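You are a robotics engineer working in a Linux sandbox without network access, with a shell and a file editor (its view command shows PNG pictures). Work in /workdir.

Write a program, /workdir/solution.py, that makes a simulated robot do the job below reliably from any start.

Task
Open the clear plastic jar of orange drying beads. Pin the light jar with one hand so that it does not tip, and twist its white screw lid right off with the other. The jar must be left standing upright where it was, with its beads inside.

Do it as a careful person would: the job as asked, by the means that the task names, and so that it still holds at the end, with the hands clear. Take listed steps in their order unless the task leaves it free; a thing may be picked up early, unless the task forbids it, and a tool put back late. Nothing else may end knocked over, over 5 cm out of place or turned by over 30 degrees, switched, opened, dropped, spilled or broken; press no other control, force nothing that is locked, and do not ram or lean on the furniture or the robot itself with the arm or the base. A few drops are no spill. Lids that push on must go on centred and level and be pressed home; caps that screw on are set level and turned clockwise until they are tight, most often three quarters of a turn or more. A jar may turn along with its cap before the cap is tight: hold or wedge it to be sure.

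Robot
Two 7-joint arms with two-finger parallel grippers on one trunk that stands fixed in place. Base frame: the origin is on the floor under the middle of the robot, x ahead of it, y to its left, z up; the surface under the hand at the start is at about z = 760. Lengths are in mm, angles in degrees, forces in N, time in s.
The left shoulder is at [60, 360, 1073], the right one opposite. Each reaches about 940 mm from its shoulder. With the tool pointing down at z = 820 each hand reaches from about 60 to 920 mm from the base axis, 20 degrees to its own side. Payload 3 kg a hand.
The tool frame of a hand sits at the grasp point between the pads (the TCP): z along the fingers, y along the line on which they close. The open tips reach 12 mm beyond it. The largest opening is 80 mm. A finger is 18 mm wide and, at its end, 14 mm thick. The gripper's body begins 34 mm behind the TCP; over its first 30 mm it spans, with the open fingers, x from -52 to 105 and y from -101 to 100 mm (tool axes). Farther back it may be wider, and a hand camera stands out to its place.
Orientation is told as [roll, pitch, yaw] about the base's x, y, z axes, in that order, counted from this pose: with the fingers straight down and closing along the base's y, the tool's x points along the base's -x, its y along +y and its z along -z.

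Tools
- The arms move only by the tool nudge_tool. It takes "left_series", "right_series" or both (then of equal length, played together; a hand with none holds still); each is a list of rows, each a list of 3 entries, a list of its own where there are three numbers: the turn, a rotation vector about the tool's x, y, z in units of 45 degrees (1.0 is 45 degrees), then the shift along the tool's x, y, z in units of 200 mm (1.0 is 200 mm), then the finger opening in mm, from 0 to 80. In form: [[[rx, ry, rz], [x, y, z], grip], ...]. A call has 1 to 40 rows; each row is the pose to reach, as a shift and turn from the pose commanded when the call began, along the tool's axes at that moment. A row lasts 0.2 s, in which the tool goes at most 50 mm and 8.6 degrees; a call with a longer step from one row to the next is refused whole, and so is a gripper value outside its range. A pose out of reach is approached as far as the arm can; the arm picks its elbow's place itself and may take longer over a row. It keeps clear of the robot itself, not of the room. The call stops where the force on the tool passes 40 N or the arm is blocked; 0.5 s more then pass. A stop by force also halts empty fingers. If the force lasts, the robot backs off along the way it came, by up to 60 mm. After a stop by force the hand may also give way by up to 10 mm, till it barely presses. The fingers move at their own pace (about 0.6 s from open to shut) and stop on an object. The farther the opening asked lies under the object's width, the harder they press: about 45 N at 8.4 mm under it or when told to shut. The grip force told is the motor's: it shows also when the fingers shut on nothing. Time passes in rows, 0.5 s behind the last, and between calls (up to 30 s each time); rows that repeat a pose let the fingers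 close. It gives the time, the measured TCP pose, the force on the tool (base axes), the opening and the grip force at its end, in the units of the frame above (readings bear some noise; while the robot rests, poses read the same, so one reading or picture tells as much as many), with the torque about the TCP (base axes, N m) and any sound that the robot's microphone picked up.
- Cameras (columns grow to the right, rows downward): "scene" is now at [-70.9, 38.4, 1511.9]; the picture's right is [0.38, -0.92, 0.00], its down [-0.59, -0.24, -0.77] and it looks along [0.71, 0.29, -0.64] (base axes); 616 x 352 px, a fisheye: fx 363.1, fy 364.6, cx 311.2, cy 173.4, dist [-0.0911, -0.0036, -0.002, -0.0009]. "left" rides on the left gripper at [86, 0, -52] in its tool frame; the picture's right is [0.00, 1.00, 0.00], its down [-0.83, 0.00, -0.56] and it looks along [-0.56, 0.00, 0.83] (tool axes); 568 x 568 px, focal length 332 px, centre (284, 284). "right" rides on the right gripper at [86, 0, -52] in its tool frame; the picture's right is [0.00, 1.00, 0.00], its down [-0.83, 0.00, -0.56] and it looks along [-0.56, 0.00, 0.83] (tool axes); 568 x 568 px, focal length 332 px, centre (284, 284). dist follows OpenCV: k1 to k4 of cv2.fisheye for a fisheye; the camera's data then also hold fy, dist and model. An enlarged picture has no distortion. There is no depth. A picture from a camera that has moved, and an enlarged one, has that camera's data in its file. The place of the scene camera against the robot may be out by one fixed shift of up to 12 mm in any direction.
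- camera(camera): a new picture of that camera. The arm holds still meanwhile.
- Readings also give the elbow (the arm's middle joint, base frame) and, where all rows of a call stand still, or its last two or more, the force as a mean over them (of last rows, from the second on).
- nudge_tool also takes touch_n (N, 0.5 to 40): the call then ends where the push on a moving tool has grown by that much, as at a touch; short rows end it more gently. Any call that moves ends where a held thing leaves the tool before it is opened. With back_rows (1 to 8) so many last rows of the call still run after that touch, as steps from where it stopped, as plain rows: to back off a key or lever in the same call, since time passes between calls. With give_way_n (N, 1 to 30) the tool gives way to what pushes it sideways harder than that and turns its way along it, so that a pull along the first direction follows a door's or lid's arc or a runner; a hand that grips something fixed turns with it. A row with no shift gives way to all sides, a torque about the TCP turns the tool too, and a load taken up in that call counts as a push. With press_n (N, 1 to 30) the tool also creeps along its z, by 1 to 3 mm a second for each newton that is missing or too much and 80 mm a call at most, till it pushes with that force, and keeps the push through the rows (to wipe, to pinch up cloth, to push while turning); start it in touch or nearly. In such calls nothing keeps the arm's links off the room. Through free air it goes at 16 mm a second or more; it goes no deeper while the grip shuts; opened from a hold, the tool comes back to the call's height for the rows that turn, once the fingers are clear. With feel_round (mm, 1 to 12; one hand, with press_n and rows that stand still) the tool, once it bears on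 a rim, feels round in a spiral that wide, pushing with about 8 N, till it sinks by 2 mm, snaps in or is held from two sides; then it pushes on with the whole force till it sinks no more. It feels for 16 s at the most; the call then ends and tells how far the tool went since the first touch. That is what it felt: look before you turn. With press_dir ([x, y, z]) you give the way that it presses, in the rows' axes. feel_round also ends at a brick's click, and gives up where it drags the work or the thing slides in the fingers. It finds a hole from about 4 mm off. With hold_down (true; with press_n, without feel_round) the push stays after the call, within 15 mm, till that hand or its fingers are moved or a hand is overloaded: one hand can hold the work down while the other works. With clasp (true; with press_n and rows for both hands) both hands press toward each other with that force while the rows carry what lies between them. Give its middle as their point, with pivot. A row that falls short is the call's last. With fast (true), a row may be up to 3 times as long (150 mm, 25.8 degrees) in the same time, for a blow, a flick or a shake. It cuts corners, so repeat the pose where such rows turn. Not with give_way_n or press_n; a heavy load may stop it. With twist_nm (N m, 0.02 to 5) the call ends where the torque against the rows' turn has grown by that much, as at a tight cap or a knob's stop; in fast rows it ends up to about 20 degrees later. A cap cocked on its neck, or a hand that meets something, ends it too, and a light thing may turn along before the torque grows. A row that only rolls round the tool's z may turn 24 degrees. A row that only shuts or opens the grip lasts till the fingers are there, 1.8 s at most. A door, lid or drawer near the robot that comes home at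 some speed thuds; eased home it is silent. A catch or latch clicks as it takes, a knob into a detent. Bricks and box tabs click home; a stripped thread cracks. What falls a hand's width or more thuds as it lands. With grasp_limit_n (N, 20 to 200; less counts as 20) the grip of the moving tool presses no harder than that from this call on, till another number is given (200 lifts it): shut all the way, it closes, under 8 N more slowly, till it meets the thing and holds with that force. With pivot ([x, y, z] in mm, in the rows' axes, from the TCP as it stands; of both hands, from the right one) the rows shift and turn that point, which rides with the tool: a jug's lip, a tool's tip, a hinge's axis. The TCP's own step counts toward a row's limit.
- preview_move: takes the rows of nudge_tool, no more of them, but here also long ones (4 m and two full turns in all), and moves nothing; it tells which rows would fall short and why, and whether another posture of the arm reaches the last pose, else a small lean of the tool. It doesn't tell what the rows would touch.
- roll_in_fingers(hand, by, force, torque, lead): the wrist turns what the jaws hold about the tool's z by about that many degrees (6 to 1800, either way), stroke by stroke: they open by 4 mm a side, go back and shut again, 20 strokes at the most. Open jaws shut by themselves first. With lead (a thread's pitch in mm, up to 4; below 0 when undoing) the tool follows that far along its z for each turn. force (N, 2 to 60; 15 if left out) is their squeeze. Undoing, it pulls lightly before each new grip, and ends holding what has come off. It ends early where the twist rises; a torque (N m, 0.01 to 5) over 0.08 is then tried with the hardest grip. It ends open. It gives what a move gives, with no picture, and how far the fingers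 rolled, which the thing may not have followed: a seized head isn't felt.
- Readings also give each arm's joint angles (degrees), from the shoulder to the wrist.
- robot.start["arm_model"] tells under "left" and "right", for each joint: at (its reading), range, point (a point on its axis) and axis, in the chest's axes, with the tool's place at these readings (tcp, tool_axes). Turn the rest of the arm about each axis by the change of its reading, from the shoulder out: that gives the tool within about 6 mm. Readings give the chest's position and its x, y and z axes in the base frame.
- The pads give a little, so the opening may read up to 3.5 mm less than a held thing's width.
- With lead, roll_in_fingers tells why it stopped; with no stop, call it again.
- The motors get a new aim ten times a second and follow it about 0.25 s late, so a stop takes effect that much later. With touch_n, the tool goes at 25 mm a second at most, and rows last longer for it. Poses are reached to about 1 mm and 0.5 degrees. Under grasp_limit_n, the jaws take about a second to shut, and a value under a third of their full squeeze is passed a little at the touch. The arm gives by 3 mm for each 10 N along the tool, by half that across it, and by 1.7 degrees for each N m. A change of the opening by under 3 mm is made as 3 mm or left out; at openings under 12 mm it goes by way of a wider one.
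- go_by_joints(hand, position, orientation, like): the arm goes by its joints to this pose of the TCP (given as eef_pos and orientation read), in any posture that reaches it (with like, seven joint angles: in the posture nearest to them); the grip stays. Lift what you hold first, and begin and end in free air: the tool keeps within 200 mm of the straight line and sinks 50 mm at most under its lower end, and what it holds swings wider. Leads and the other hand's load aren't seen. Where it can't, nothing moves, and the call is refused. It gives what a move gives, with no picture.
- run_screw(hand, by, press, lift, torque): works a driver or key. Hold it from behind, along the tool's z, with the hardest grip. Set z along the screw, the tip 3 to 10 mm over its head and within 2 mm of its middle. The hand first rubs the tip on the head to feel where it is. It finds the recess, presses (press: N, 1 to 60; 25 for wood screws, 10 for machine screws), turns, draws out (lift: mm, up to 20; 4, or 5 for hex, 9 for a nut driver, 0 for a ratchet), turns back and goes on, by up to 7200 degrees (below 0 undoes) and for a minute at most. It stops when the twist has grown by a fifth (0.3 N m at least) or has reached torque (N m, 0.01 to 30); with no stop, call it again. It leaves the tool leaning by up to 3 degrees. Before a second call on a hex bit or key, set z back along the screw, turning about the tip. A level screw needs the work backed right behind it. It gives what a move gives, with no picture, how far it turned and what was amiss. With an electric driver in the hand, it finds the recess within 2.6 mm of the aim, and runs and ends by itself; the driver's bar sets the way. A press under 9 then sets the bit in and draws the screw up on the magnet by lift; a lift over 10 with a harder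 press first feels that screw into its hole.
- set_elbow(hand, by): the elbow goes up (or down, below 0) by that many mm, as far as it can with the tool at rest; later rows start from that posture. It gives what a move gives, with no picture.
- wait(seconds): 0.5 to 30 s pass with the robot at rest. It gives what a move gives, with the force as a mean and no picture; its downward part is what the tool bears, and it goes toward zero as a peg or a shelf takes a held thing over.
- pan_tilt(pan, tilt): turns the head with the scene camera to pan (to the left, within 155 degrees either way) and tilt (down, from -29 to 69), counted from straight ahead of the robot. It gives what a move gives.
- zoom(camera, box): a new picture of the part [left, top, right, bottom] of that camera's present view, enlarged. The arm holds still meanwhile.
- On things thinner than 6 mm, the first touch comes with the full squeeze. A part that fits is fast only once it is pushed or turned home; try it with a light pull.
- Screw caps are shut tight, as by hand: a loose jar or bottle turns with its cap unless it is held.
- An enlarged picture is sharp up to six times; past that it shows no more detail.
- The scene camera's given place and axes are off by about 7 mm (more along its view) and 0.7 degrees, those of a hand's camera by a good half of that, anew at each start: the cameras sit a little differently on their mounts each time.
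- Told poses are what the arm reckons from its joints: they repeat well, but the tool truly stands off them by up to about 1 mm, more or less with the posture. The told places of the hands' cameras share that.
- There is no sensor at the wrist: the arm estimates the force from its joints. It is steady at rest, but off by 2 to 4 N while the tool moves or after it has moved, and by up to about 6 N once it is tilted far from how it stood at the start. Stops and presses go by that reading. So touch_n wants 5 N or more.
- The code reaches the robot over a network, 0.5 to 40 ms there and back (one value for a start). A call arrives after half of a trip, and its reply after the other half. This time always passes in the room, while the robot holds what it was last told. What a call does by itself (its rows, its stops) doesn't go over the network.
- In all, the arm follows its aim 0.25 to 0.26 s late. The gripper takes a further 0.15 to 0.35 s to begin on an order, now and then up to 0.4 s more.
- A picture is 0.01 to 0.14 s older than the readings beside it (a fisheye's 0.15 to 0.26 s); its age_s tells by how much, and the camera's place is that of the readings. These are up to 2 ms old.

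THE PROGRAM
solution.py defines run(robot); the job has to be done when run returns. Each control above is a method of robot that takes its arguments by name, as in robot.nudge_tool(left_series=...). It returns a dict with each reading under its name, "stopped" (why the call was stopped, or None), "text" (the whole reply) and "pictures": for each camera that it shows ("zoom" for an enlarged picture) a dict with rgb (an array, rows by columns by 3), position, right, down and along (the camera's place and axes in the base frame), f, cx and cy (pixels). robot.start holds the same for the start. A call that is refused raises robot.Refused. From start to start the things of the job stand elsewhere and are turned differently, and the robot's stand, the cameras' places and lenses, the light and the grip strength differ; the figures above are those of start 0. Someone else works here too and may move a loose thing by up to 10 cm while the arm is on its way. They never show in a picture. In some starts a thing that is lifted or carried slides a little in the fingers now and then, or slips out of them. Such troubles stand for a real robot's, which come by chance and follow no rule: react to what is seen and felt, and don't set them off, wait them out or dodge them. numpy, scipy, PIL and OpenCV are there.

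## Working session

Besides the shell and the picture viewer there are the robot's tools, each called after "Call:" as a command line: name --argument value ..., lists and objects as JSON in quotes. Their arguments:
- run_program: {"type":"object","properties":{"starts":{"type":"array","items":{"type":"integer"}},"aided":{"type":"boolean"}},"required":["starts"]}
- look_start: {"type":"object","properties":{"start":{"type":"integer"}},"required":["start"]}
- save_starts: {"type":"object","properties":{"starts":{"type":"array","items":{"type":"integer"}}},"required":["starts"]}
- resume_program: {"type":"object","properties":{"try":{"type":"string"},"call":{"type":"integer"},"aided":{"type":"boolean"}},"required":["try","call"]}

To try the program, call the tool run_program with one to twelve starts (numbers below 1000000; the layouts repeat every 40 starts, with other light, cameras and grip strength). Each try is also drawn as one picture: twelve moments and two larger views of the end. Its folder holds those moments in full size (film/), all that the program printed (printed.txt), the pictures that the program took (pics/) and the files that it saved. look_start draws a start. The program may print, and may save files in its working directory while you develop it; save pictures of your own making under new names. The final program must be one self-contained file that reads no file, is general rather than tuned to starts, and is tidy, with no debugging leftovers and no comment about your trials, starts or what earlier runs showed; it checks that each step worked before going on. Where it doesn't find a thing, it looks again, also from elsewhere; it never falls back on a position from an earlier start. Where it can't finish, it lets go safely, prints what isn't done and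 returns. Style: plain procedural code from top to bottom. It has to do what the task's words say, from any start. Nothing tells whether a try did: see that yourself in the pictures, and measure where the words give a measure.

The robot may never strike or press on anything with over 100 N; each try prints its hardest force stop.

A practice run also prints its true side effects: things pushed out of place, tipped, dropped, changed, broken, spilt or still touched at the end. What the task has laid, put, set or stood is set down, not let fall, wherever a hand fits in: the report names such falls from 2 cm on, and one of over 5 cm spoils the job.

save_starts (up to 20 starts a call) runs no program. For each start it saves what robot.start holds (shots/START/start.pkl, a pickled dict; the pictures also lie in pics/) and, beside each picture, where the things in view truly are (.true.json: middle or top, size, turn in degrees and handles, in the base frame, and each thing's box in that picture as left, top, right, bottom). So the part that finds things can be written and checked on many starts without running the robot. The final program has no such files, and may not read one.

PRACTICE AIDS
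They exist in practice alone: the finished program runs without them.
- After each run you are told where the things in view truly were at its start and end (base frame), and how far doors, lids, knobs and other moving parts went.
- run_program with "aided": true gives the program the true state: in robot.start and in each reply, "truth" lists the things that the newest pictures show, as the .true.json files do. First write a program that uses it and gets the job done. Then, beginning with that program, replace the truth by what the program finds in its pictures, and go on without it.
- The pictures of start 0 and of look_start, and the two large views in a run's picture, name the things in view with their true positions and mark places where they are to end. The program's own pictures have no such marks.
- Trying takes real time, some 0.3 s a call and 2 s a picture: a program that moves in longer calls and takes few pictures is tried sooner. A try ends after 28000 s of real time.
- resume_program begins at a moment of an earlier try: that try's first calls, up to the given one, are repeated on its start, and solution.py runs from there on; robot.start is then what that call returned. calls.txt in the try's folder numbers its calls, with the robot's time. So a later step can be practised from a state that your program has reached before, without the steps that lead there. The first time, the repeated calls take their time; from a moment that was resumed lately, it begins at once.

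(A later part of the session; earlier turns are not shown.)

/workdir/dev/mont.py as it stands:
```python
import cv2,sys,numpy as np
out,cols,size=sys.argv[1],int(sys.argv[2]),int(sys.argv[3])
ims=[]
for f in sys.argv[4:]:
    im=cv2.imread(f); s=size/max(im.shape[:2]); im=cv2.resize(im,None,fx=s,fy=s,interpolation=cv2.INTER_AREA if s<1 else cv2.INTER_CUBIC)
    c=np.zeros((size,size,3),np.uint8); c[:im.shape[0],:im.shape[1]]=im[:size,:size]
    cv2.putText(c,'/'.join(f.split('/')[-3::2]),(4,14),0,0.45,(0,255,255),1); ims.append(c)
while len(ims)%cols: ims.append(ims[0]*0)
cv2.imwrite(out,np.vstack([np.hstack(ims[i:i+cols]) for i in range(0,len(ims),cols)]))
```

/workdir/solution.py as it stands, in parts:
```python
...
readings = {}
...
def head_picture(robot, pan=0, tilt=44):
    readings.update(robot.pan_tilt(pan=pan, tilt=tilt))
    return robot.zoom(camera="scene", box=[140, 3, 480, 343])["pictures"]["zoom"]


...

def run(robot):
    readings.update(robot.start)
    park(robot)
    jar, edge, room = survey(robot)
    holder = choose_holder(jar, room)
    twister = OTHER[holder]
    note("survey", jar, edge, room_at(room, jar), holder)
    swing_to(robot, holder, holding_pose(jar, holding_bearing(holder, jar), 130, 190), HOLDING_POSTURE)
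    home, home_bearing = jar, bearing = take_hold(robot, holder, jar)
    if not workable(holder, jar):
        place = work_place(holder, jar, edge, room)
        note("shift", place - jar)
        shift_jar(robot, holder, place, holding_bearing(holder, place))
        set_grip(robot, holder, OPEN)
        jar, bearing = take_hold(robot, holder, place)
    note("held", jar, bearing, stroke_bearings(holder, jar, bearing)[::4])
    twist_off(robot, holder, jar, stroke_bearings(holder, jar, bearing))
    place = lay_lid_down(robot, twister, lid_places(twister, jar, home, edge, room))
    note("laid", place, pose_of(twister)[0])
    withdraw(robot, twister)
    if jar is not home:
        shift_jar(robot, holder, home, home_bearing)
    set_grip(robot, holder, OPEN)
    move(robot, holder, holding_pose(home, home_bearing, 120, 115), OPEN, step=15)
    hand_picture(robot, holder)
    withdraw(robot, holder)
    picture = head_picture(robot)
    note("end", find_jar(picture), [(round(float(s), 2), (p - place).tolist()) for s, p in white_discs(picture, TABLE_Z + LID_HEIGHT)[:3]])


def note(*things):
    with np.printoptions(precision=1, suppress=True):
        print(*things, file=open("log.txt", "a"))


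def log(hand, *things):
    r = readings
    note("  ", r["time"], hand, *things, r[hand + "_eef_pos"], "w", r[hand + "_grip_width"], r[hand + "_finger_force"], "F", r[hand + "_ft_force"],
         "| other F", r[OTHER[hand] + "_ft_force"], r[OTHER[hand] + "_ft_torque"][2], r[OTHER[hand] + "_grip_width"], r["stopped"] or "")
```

Call:
run_program --starts '[0,1]'

```text
start 0: the program ran to its end; ended at 94 s after 47 calls; force stops 0; side effects: none; picture: runs/008_start0/film.png
truly, at the start (base frame, mm): desiccant jar middle [585.0, 2.0, 814.0], turned -20.0 degrees; lid middle [585.0, 2.0, 864.0], turned -20.0 degrees; left hot end fan middle [926.0, -200.0, 970.0], turned to 0.0 degrees (shut 0.0, open 360.0); printer start button middle [929.0, -250.0, 869.0], slid to -0.0 (shut 0.0, open 2.0); menu knob middle [929.0, -250.0, 865.0], turned to 0.0 degrees (shut 0.0, open 280.0); front left levelling wheel middle [940.0, -313.0, 875.0], turned to 0.0 degrees (shut -1080.0, open 1080.0); left print head middle [970.0, -200.0, 980.0], slid to 0.0 (shut 0.0, open 290.0); light bar switch middle [942.0, -232.0, 803.0], turned to 13.0 degrees (shut -13.0, open 13.0); white filament middle [963.0, -283.0, 1228.0]; left head cable middle [1021.0, -249.0, 1041.0]; dryer start key middle [852.0, 307.0, 793.0], slid to -0.0 (shut 0.0, open 2.0); dryer dial middle [847.0, 359.0, 793.0], turned to 0.0 degrees (shut 0.0, open 120.0); test cube middle [860.0, 208.0, 770.0], turned -39.0 degrees
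truly, at the end (base frame, mm): desiccant jar middle [585.0, 2.0, 814.0], turned -19.0 degrees; lid middle [623.0, 119.0, 767.0], turned -89.0 degrees
truly, parts that move: left hot end fan turns from 0 (shut) to 360 (open) degrees: 0 at the start, 0 to 0 on the way, 0 at the end; printer start button slides from 0 (shut) to 2 (open) mm: -0 at the start, -0 to -0 on the way, -0 at the end; menu knob turns from 0 (shut) to 280 (open) degrees: 0 at the start, 0 to 0 on the way, 0 at the end; front left levelling wheel turns from -1080 (shut) to 1080 (open) degrees: 0 at the start, 0 to 0 on the way, 0 at the end; left print head slides from 0 (shut) to 290 (open) mm: 0 at the start, 0 to 0 on the way, 0 at the end; light bar switch turns from -13 (shut) to 13 (open) degrees: 13 at the start, 13 to 13 on the way, 13 at the end; dryer start key slides from 0 (shut) to 2 (open) mm: -0 at the start, -0 to -0 on the way, -0 at the end; dryer dial turns from 0 (shut) to 120 (open) degrees: 0 at the start, 0 to 0 on the way, 0 at the end

start 1: the program ran to its end; ended at 125 s after 70 calls; force stops 0; side effects: none; picture: runs/008_start1/film.png
truly, at the start (base frame, mm): desiccant jar middle [810.0, -58.0, 814.0], turned -40.0 degrees; lid middle [810.0, -58.0, 864.0], turned -40.0 degrees; left hot end fan middle [976.0, -200.0, 970.0], turned to 0.0 degrees (shut 0.0, open 360.0); front left levelling wheel middle [990.0, -313.0, 875.0], turned to 0.0 degrees (shut -1080.0, open 1080.0); printer start button middle [979.0, -250.0, 869.0], slid to -0.0 (shut 0.0, open 2.0); menu knob middle [979.0, -250.0, 865.0], turned to 0.0 degrees (shut 0.0, open 280.0)
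truly, at the end (base frame, mm): desiccant jar middle [811.0, -59.0, 814.0], turned -48.0 degrees
truly, parts that move: left hot end fan turns from 0 (shut) to 360 (open) degrees: 0 at the start, 0 to 0 on the way, 0 at the end; front left levelling wheel turns from -1080 (shut) to 1080 (open) degrees: 0 at the start, 0 to 0 on the way, 0 at the end; printer start button slides from 0 (shut) to 2 (open) mm: -0 at the start, -0 to -0 on the way, -0 at the end; menu knob turns from 0 (shut) to 280 (open) degrees: 0 at the start, 0 to 0 on the way, 0 at the end; left print head slides from 0 (shut) to 290 (open) mm: 0 at the start, 0 to 0 on the way, 0 at the end; white feed release lever turns from 0 (shut) to 18 (open) degrees: -0 at the start, -0 to -0 on the way, -0 at the end; white feed tension screw turns from -1440 (shut) to 1080 (open) degrees: 0 at the start, 0 to 0 on the way, 0 at the end; light bar switch turns from -13 (shut) to 13 (open) degrees: 13 at the start, 13 to 13 on the way, 13 at the end
```

View /workdir/runs/008_start1/film.png

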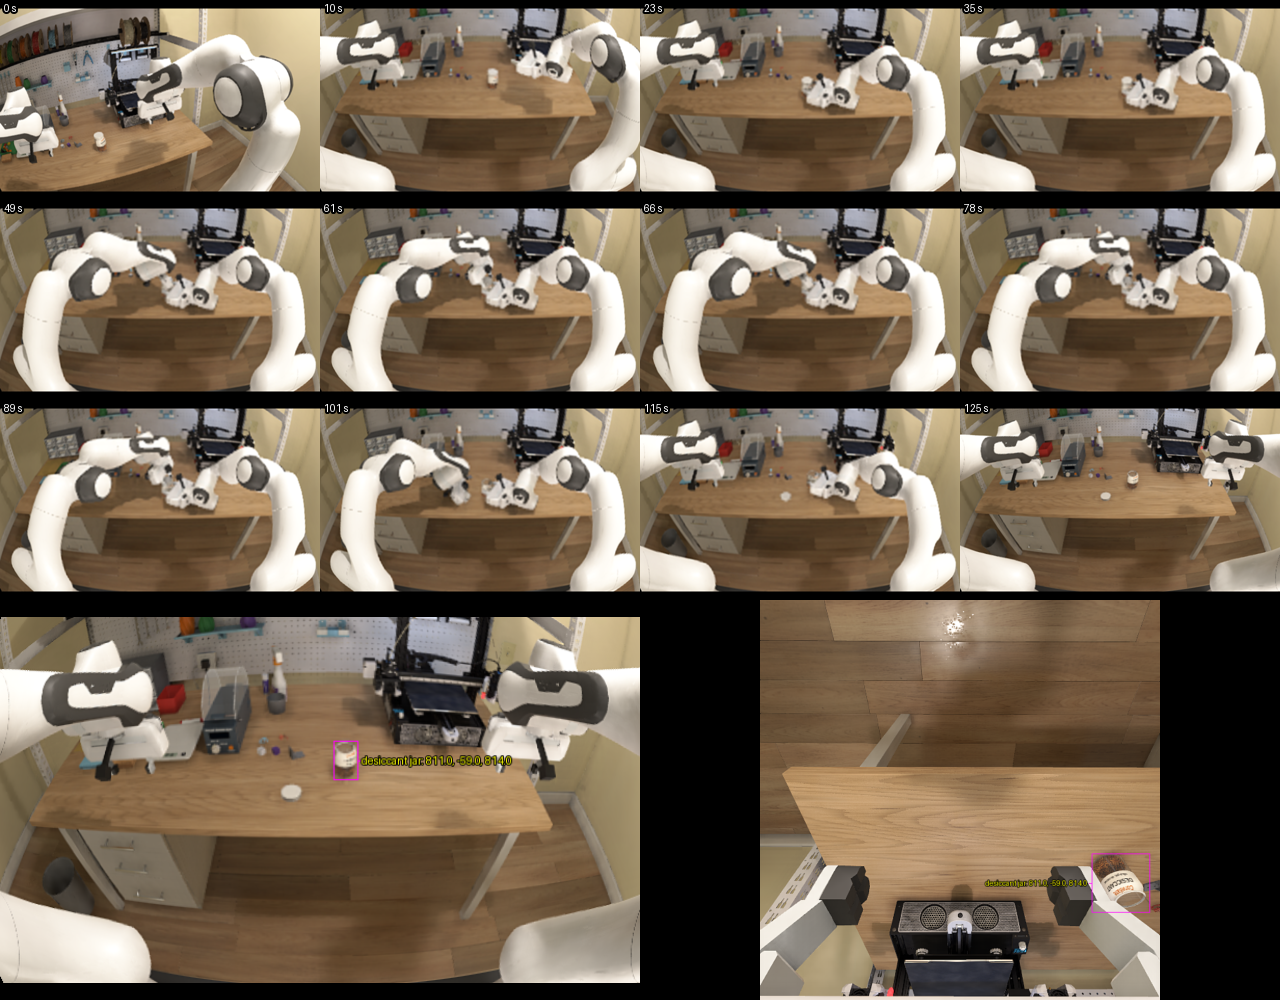

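```bash
cd /workdir; ls runs/008_start1; cut -c1-230 runs/008_start1/log.txt; echo; grep -v '^   ' runs/008_start0/log.txt; grep -i touch runs/008_start0/log.txt | cut -c1-330
```

```text
calls.txt
film
film.png
log.txt
pics
printed.txt
solution.py
jar? [(0.75, [810.0, -64.0])]
survey [810. -64.] 556.0 151.43315356948756 right
   10.4 right joints [-8.6, 25.2, 14.5, 113.6, 115.9, 60.1, 33.7] [735.9, -176.7, 1015.8] w 80.0 0.0 F [3.3, 1.3, -0.1] | other F [0.4, 0.6, 0.4] -0.07 80.0 
   11.7 right 4 {} [741.0, -168.2, 941.0] w 80.0 0.0 F [3.5, 0.4, -0.1] | other F [0.2, 0.1, 0.6] -0.13 80.0 
mount [-2.   1.6 -1.6]
jar? [(0.81, [806.0, -58.0])]
fit [807.8 -59.6 872.6] 0.52 [808.8 -58. ]
   13.4 right 4 {} [775.8, -108.2, 872.2] w 80.0 0.0 F [4.5, 1.4, 0.4] | other F [0.2, -0.4, 0.1] -0.04 80.0 
mount [-2.2  1.6 -1.6]
jar? [(0.81, [810.0, -60.0])]
fit [809.  -58.6 871.3] 0.69 [809.2 -58.2]
   17.2 right 8 {'touch_n': 10} [806.9, -63.1, 821.0] w 80.0 0.1 F [2.8, 0.0, -0.5] | other F [0.0, -0.3, 0.3] -0.07 80.0 
   18.9 right 3 {'grasp_limit_n': 35} [807.0, -62.7, 821.1] w 66.6 31.8 F [3.0, 0.2, -0.2] | other F [0.0, -0.3, -0.1] -0.08 80.0 
shift [-80.  30.]
   19.9 right 2 {} [806.5, -62.8, 825.8] w 66.6 32.0 F [4.5, -0.3, -0.2] | other F [0.3, -0.3, 0.2] -0.07 80.0 
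   22.7 right 9 {} [727.3, -33.0, 826.2] w 65.1 32.6 F [4.6, 1.0, -1.0] | other F [0.0, -0.3, 0.3] -0.08 80.0 
   23.9 right 4 {'touch_n': 6} [727.4, -33.0, 826.2] w 65.1 32.7 F [4.8, 1.7, 0.4] | other F [0.0, -0.5, 0.2] -0.07 80.0 stopped in row 4 (right hand): the force on the tool changed by as much as was asked; the commanded pose now 
   25.4 right 3 {} [727.3, -32.9, 826.2] w 80.0 0.0 F [3.7, 1.4, 0.2] | other F [0.0, -0.6, 0.3] -0.07 80.0 
   27.5 right 7 {} [669.9, -138.4, 940.7] w 80.0 0.1 F [4.3, 1.0, -0.9] | other F [-0.1, -0.6, 0.5] -0.11 80.0 
mount [-2.   1.8 -1.8]
jar? [(0.83, [732.0, -26.0])]
fit [730.8 -26.7 872.6] 0.48 [731.7 -25. ]
   29.1 right 4 {} [703.4, -77.6, 872.6] w 80.0 0.1 F [4.0, 1.4, -0.3] | other F [-0.6, -0.5, 0.9] 0.08 80.0 
mount [-1.8  1.8 -1.8]
jar? [(0.88, [732.0, -26.0])]
fit [731.6 -25.6 871.3] 0.64 [731.7 -25.2]
   32.9 right 8 {'touch_n': 10} [728.6, -30.0, 820.9] w 80.0 0.1 F [2.6, -0.5, 1.9] | other F [-0.1, -0.3, 0.5] 0.1 80.0 
   34.8 right 3 {'grasp_limit_n': 35} [728.7, -30.0, 821.1] w 65.3 32.0 F [2.6, -0.6, 2.0] | other F [0.0, -0.3, 0.4] 0.11 80.0 
held [731.4 -25. ] -118.49342847030616 [np.float64(63.506571529693844), np.float64(95.50657152969384)]
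   38.4 left 15 {} [758.1, 29.8, 974.4] w 80.0 0.1 F [0.3, -0.7, 2.6] | other F [3.8, 1.6, -0.3] 0.05 65.3 
   43.7 left 13 {'touch_n': 12} [732.3, -24.4, 870.1] w 80.0 0.1 F [1.0, -0.1, 1.5] | other F [3.4, 0.9, -0.9] -0.03 65.3 
   46.8 left 3 {'grasp_limit_n': 35} [732.4, -23.7, 869.8] w 56.6 32.0 F [1.2, -1.1, 2.2] | other F [3.3, 0.5, -0.9] -0.03 65.3 
   49.1 left 9 {} [731.4, -23.0, 870.5] w 56.6 32.9 F [0.7, -0.2, 0.1] | other F [3.6, 1.7, -1.5] 0.11 65.3 
load 48.0 [ 0.3  0.9 -0.6]
   50.6 left 4 {} [731.3, -23.1, 870.4] w 71.5 0.1 F [0.5, 0.9, 0.0] | other F [3.9, 0.4, -1.3] 0.09 65.3 
   52.5 left 6 {} [731.9, -24.0, 870.1] w 71.5 0.0 F [2.1, 0.8, 1.3] | other F [3.7, -0.3, -1.2] 0.12 65.3 
   55.3 left 3 {'grasp_limit_n': 35} [732.2, -23.9, 870.6] w 56.8 31.6 F [2.1, 0.1, 3.5] | other F [3.4, -0.4, -1.4] 0.11 65.3 
   57.6 left 9 {} [730.8, -24.0, 871.2] w 56.8 31.9 F [2.1, -0.4, 2.7] | other F [2.1, 3.7, 0.4] -0.02 65.3 
load 96.0 [-1.3  4.2  1.5]
   59.3 left 4 {} [730.3, -24.1, 870.7] w 71.8 0.0 F [1.8, 0.2, 1.2] | other F [3.5, 1.0, -0.6] -0.07 65.3 
   61.0 left 6 {} [731.8, -24.0, 871.3] w 71.8 0.0 F [2.4, -0.5, 1.0] | other F [2.8, 0.5, -1.3] -0.03 65.3 
   63.8 left 3 {'grasp_limit_n': 35} [731.9, -24.4, 871.2] w 57.0 32.1 F [2.9, -0.4, 1.1] | other F [2.9, 0.3, -1.2] -0.03 65.3 
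   66.1 left 9 {} [731.3, -24.1, 871.7] w 57.0 31.5 F [1.0, -1.8, -0.7] | other F [3.4, 2.0, -0.4] 0.09 65.3 
load 144.0 [0.4 1.4 0.9]
   67.6 left 4 {} [731.5, -24.1, 871.5] w 71.8 0.2 F [0.6, -1.3, -0.7] | other F [3.5, 1.4, -0.4] 0.1 65.3 
   69.3 left 6 {} [732.0, -24.5, 871.3] w 71.8 0.1 F [1.5, -1.4, 1.5] | other F [4.0, 1.0, -0.2] 0.1 65.3 
   72.0 left 3 {'grasp_limit_n': 35} [732.1, -24.7, 871.3] w 57.0 32.4 F [1.4, -1.2, 1.3] | other F [3.8, 1.2, 0.2] 0.05 65.3 
   74.4 left 9 {} [731.1, -24.7, 871.8] w 57.0 31.4 F [3.8, 0.3, 0.9] | other F [0.7, 3.1, 1.4] -0.02 65.3 
load 192.0 [-3.1  1.9  1.6]
   75.9 left 4 {} [731.1, -24.8, 871.8] w 71.8 0.1 F [1.9, 0.8, 1.1] | other F [5.0, 3.1, 1.0] 0.09 65.3 
   77.6 left 6 {} [732.8, -25.4, 872.0] w 71.8 0.0 F [2.5, 0.0, 2.9] | other F [4.0, 2.1, 0.5] 0.12 65.3 
   80.3 left 3 {'grasp_limit_n': 35} [732.1, -25.2, 871.4] w 56.6 31.5 F [2.0, 0.2, 2.4] | other F [4.7, 1.0, 0.3] 0.13 65.3 
   82.7 left 9 {} [731.9, -25.1, 872.5] w 56.6 31.8 F [2.0, 0.2, -0.1] | other F [4.1, 2.6, 2.1] 0.18 65.3 
load 240.0 [0.5 0.4 1.6]
   84.4 left 4 {} [731.8, -24.4, 873.5] w 71.5 0.0 F [0.7, -0.1, 0.3] | other F [3.6, 1.1, 1.0] 0.11 65.3 
   86.1 left 6 {} [732.4, -25.5, 871.7] w 71.5 0.1 F [0.0, 0.6, 2.0] | other F [4.1, 2.1, 0.0] 0.2 65.3 
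   89.0 left 3 {'grasp_limit_n': 35} [732.0, -25.6, 872.0] w 56.3 32.2 F [-0.9, 1.3, 2.2] | other F [5.2, 0.0, 0.4] 0.24 65.3 
   91.3 left 9 {} [731.7, -24.6, 872.6] w 56.3 32.1 F [1.0, -0.7, 1.3] | other F [1.6, 0.9, -0.9] 0.21 65.3 
load 288.0 [-2.6 -1.4 -1. ]
   93.0 left 6 {} [731.2, -24.6, 879.6] w 56.3 32.7 F [1.5, -0.3, 1.1] | other F [2.8, 0.6, -0.3] 0.14 65.3 
pull [-1.4 -1.7 -0.4] [-0.1  0.4 -0.2]
   94.4 left 4 {'touch_n': 10} [731.0, -24.6, 894.0] w 56.3 31.8 F [1.3, 0.3, 0.3] | other F [2.5, 0.8, -0.2] 0.15 65.3 
   96.3 left 7 {} [711.5, 96.3, 894.6] w 56.3 31.8 F [1.9, -0.7, 1.3] | other F [2.6, 0.3, -0.4] 0.17 65.3 
   97.8 left 5 {} [710.9, 96.6, 796.8] w 56.3 31.8 F [1.6, 0.0, 2.1] | other F [2.6, 0.6, -0.4] 0.19 65.3 
   101.4 left 16 {'touch_n': 6} [711.4, 96.6, 775.0] w 56.3 32.1 F [2.7, 0.3, 1.7] | other F [3.1, 0.2, -0.2] 0.26 65.3 stopped in row 15 (left hand): the force on the tool changed by as much as was asked; the commanded pose now l
laid [711.4  95. ] [711.4  96.6 775. ]
   102.9 left 3 {} [711.5, 96.7, 775.2] w 80.0 0.1 F [2.7, 0.1, 1.6] | other F [3.2, 0.2, -0.1] 0.26 65.3 
   104.6 left 6 {} [711.1, 131.7, 845.1] w 80.0 0.1 F [1.9, -0.6, 1.4] | other F [3.5, 0.3, -0.1] 0.26 65.3 
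   106.2 left 5 {} [712.1, 131.3, 1011.2] w 80.0 0.1 F [2.2, 0.6, 1.4] | other F [3.5, 0.4, -0.2] 0.24 65.3 
   109.0 left joints [-6.1, -23.7, 0.5, 143.4, 0.3, 60.1, -6.1] [469.5, 400.1, 1070.3] w 80.0 0.1 F [-0.6, -0.6, 0.9] | other F [4.6, 0.9, -0.2] 0.21 65.3 
   109.9 right 2 {} [728.3, -29.8, 825.6] w 65.3 32.8 F [4.1, -0.2, -2.4] | other F [-0.8, -0.8, 0.6] 0.13 80.0 
   112.2 right 9 {} [807.1, -62.9, 826.1] w 65.1 32.5 F [3.8, 1.5, 0.0] | other F [-0.4, -0.9, 0.5] 0.12 80.0 
   113.7 right 4 {'touch_n': 6} [807.5, -62.2, 821.7] w 65.3 32.4 F [3.0, 1.6, 0.8] | other F [-0.5, -0.8, 0.4] 0.13 80.0 
   115.2 right 3 {} [807.5, -63.2, 821.6] w 80.0 0.1 F [4.5, 0.8, 1.6] | other F [-0.5, -0.8, 0.4] 0.11 80.0 
   118.2 right 12 {} [740.6, -162.4, 940.0] w 80.0 0.0 F [4.0, 1.2, -0.1] | other F [-0.5, -0.5, 0.5] 0.06 80.0 
mount [-2.   1.  -1.6]
   119.4 right 3 {} [740.7, -162.2, 940.0] w 80.0 0.1 F [4.0, 1.3, 0.4] | other F [-0.6, -0.3, 0.5] 0.06 80.0 
   120.4 right 2 {} [740.6, -162.6, 1009.7] w 80.0 0.1 F [4.4, 0.9, -1.8] | other F [-0.7, -0.4, 0.1] 0.07 80.0 
   123.8 right joints [-6.2, -23.6, 0.5, 143.3, 0.5, 60.1, -6.2] [470.1, -400.1, 1069.7] w 80.0 0.0 F [1.2, 1.1, -0.1] | other F [-1.3, 0.7, 0.3] 0.16 80.0 
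jar? []
end None [(0.94, [0.6076220687182285, -4.957185194649412]), (0.42, [132.60762206871823, -160.9571851946494]), (0.37, [158.60762206871823, -160.9571851946494])]

jar? [(0.75, [594.0, -4.0])]
survey [594.  -4.] 516.0 260.06922155457 right
mount [-1.8  3.8 -0.2]
jar? [(0.89, [582.0, -2.0])]
fit [583.3   1.1 870. ] 0.55 [583.  -0.]
mount [-1.6  3.6  0. ]
jar? [(0.84, [586.0, 0.0])]
fit [584.3   2.  869.7] 0.69 [583.8   0.5]
held [584.    0.4] -110.4589437211661 [np.float64(39.541056278833906), np.float64(71.5410562788339), np.float64(103.5410562788339)]
load 80.0 [-1.8  1.   0.1]
load 160.0 [-2.1 -2.2  0.3]
load 240.0 [-0.6 -0.8  1.2]
load 320.0 [ 0.  -3.4  1.1]
pull [ 0.1 -2.   1.2] [-0.2 -0.4 -0.3]
laid [624.  120.4] [623.3 121.8 775.5]
mount [-2.   3.6  0.2]
jar? []
end None [(0.95, [6.03082110783248, -4.423566448679992]), (0.67, [-209.96917889216752, 289.57643355132]), (0.5, [-5.96917889216752, -128.42356644868])]
   17.1 right 8 {'touch_n': 10} [582.1, -4.9, 820.5] w 80.0 0.0 F [-2.4, 0.2, 2.0] | other F [-0.6, 0.5, 1.0] -0.13 80.0 
   28.7 left 12 {'touch_n': 12} [584.9, 1.0, 870.7] w 80.0 0.0 F [0.0, -0.6, -0.4] | other F [-3.5, 0.4, 1.1] -0.48 67.1 
   68.6 left 4 {'touch_n': 10} [583.5, 1.9, 894.3] w 56.2 31.0 F [-0.4, -2.3, -1.0] | other F [-2.5, 0.8, 3.0] -0.64 67.1 
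   75.4 left 16 {'touch_n': 6} [623.3, 121.8, 775.5] w 56.2 30.8 F [-1.8, -1.6, 1.2] | other F [-4.1, 0.2, 1.6] -0.79 67.1 stopped in row 14 (left hand): the force on the tool changed by as much as was asked; the commanded pose now lies on the row's line, as far along as the tool got
```

```bash
cd /workdir; ls runs/008_start{0,1}/pics | grep png | tr '\n' ' '; python dev/mont.py /tmp/m.png 4 400 $(ls runs/008_start0/pics/*.png | tail -2) $(ls runs/008_start1/pics/*.png | tail -2)
```

```text
000_left.png 000_right.png 000_scene.png 004_zoom.png 008_right.png 010_right.png 056_right.png 063_zoom.png 000_left.png 000_right.png 000_scene.png 004_zoom.png 008_right.png 010_right.png 020_right.png 023_right.png 084_right.png 090_zoom.png 
```

View /tmp/m.png

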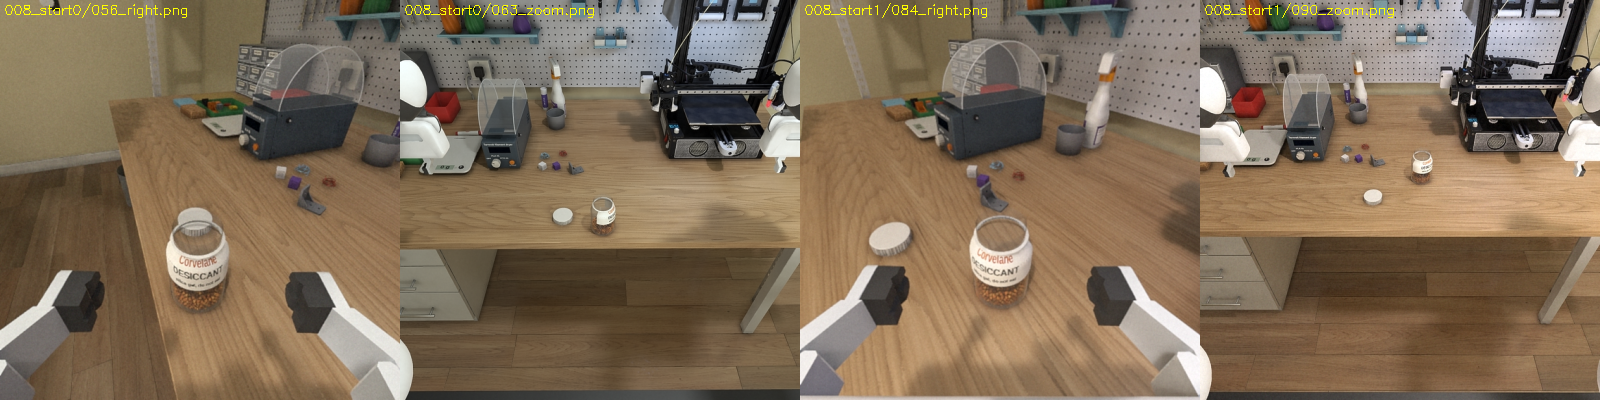

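```bash
cd /workdir; python - <<'E'
s=open('solution.py').read()
s=s.replace('''def run(robot):
    readings.update(robot.start)
    park''','''def run(robot):
    try:
        run1(robot)
    except Trouble as t:
        print("TROUBLE", t); note("TROUBLE", t, readings["text"][:600])
        robot.camera(camera="left"); robot.camera(camera="right"); head_picture(robot)


def run1(robot):
    readings.update(robot.start)
    park''')
s=s.replace('''r["stopped"] or "")''','''(r["stopped"] or "")[:110])''')
open('solution.py','w').write(s)
E
```

```text
(no output)
```

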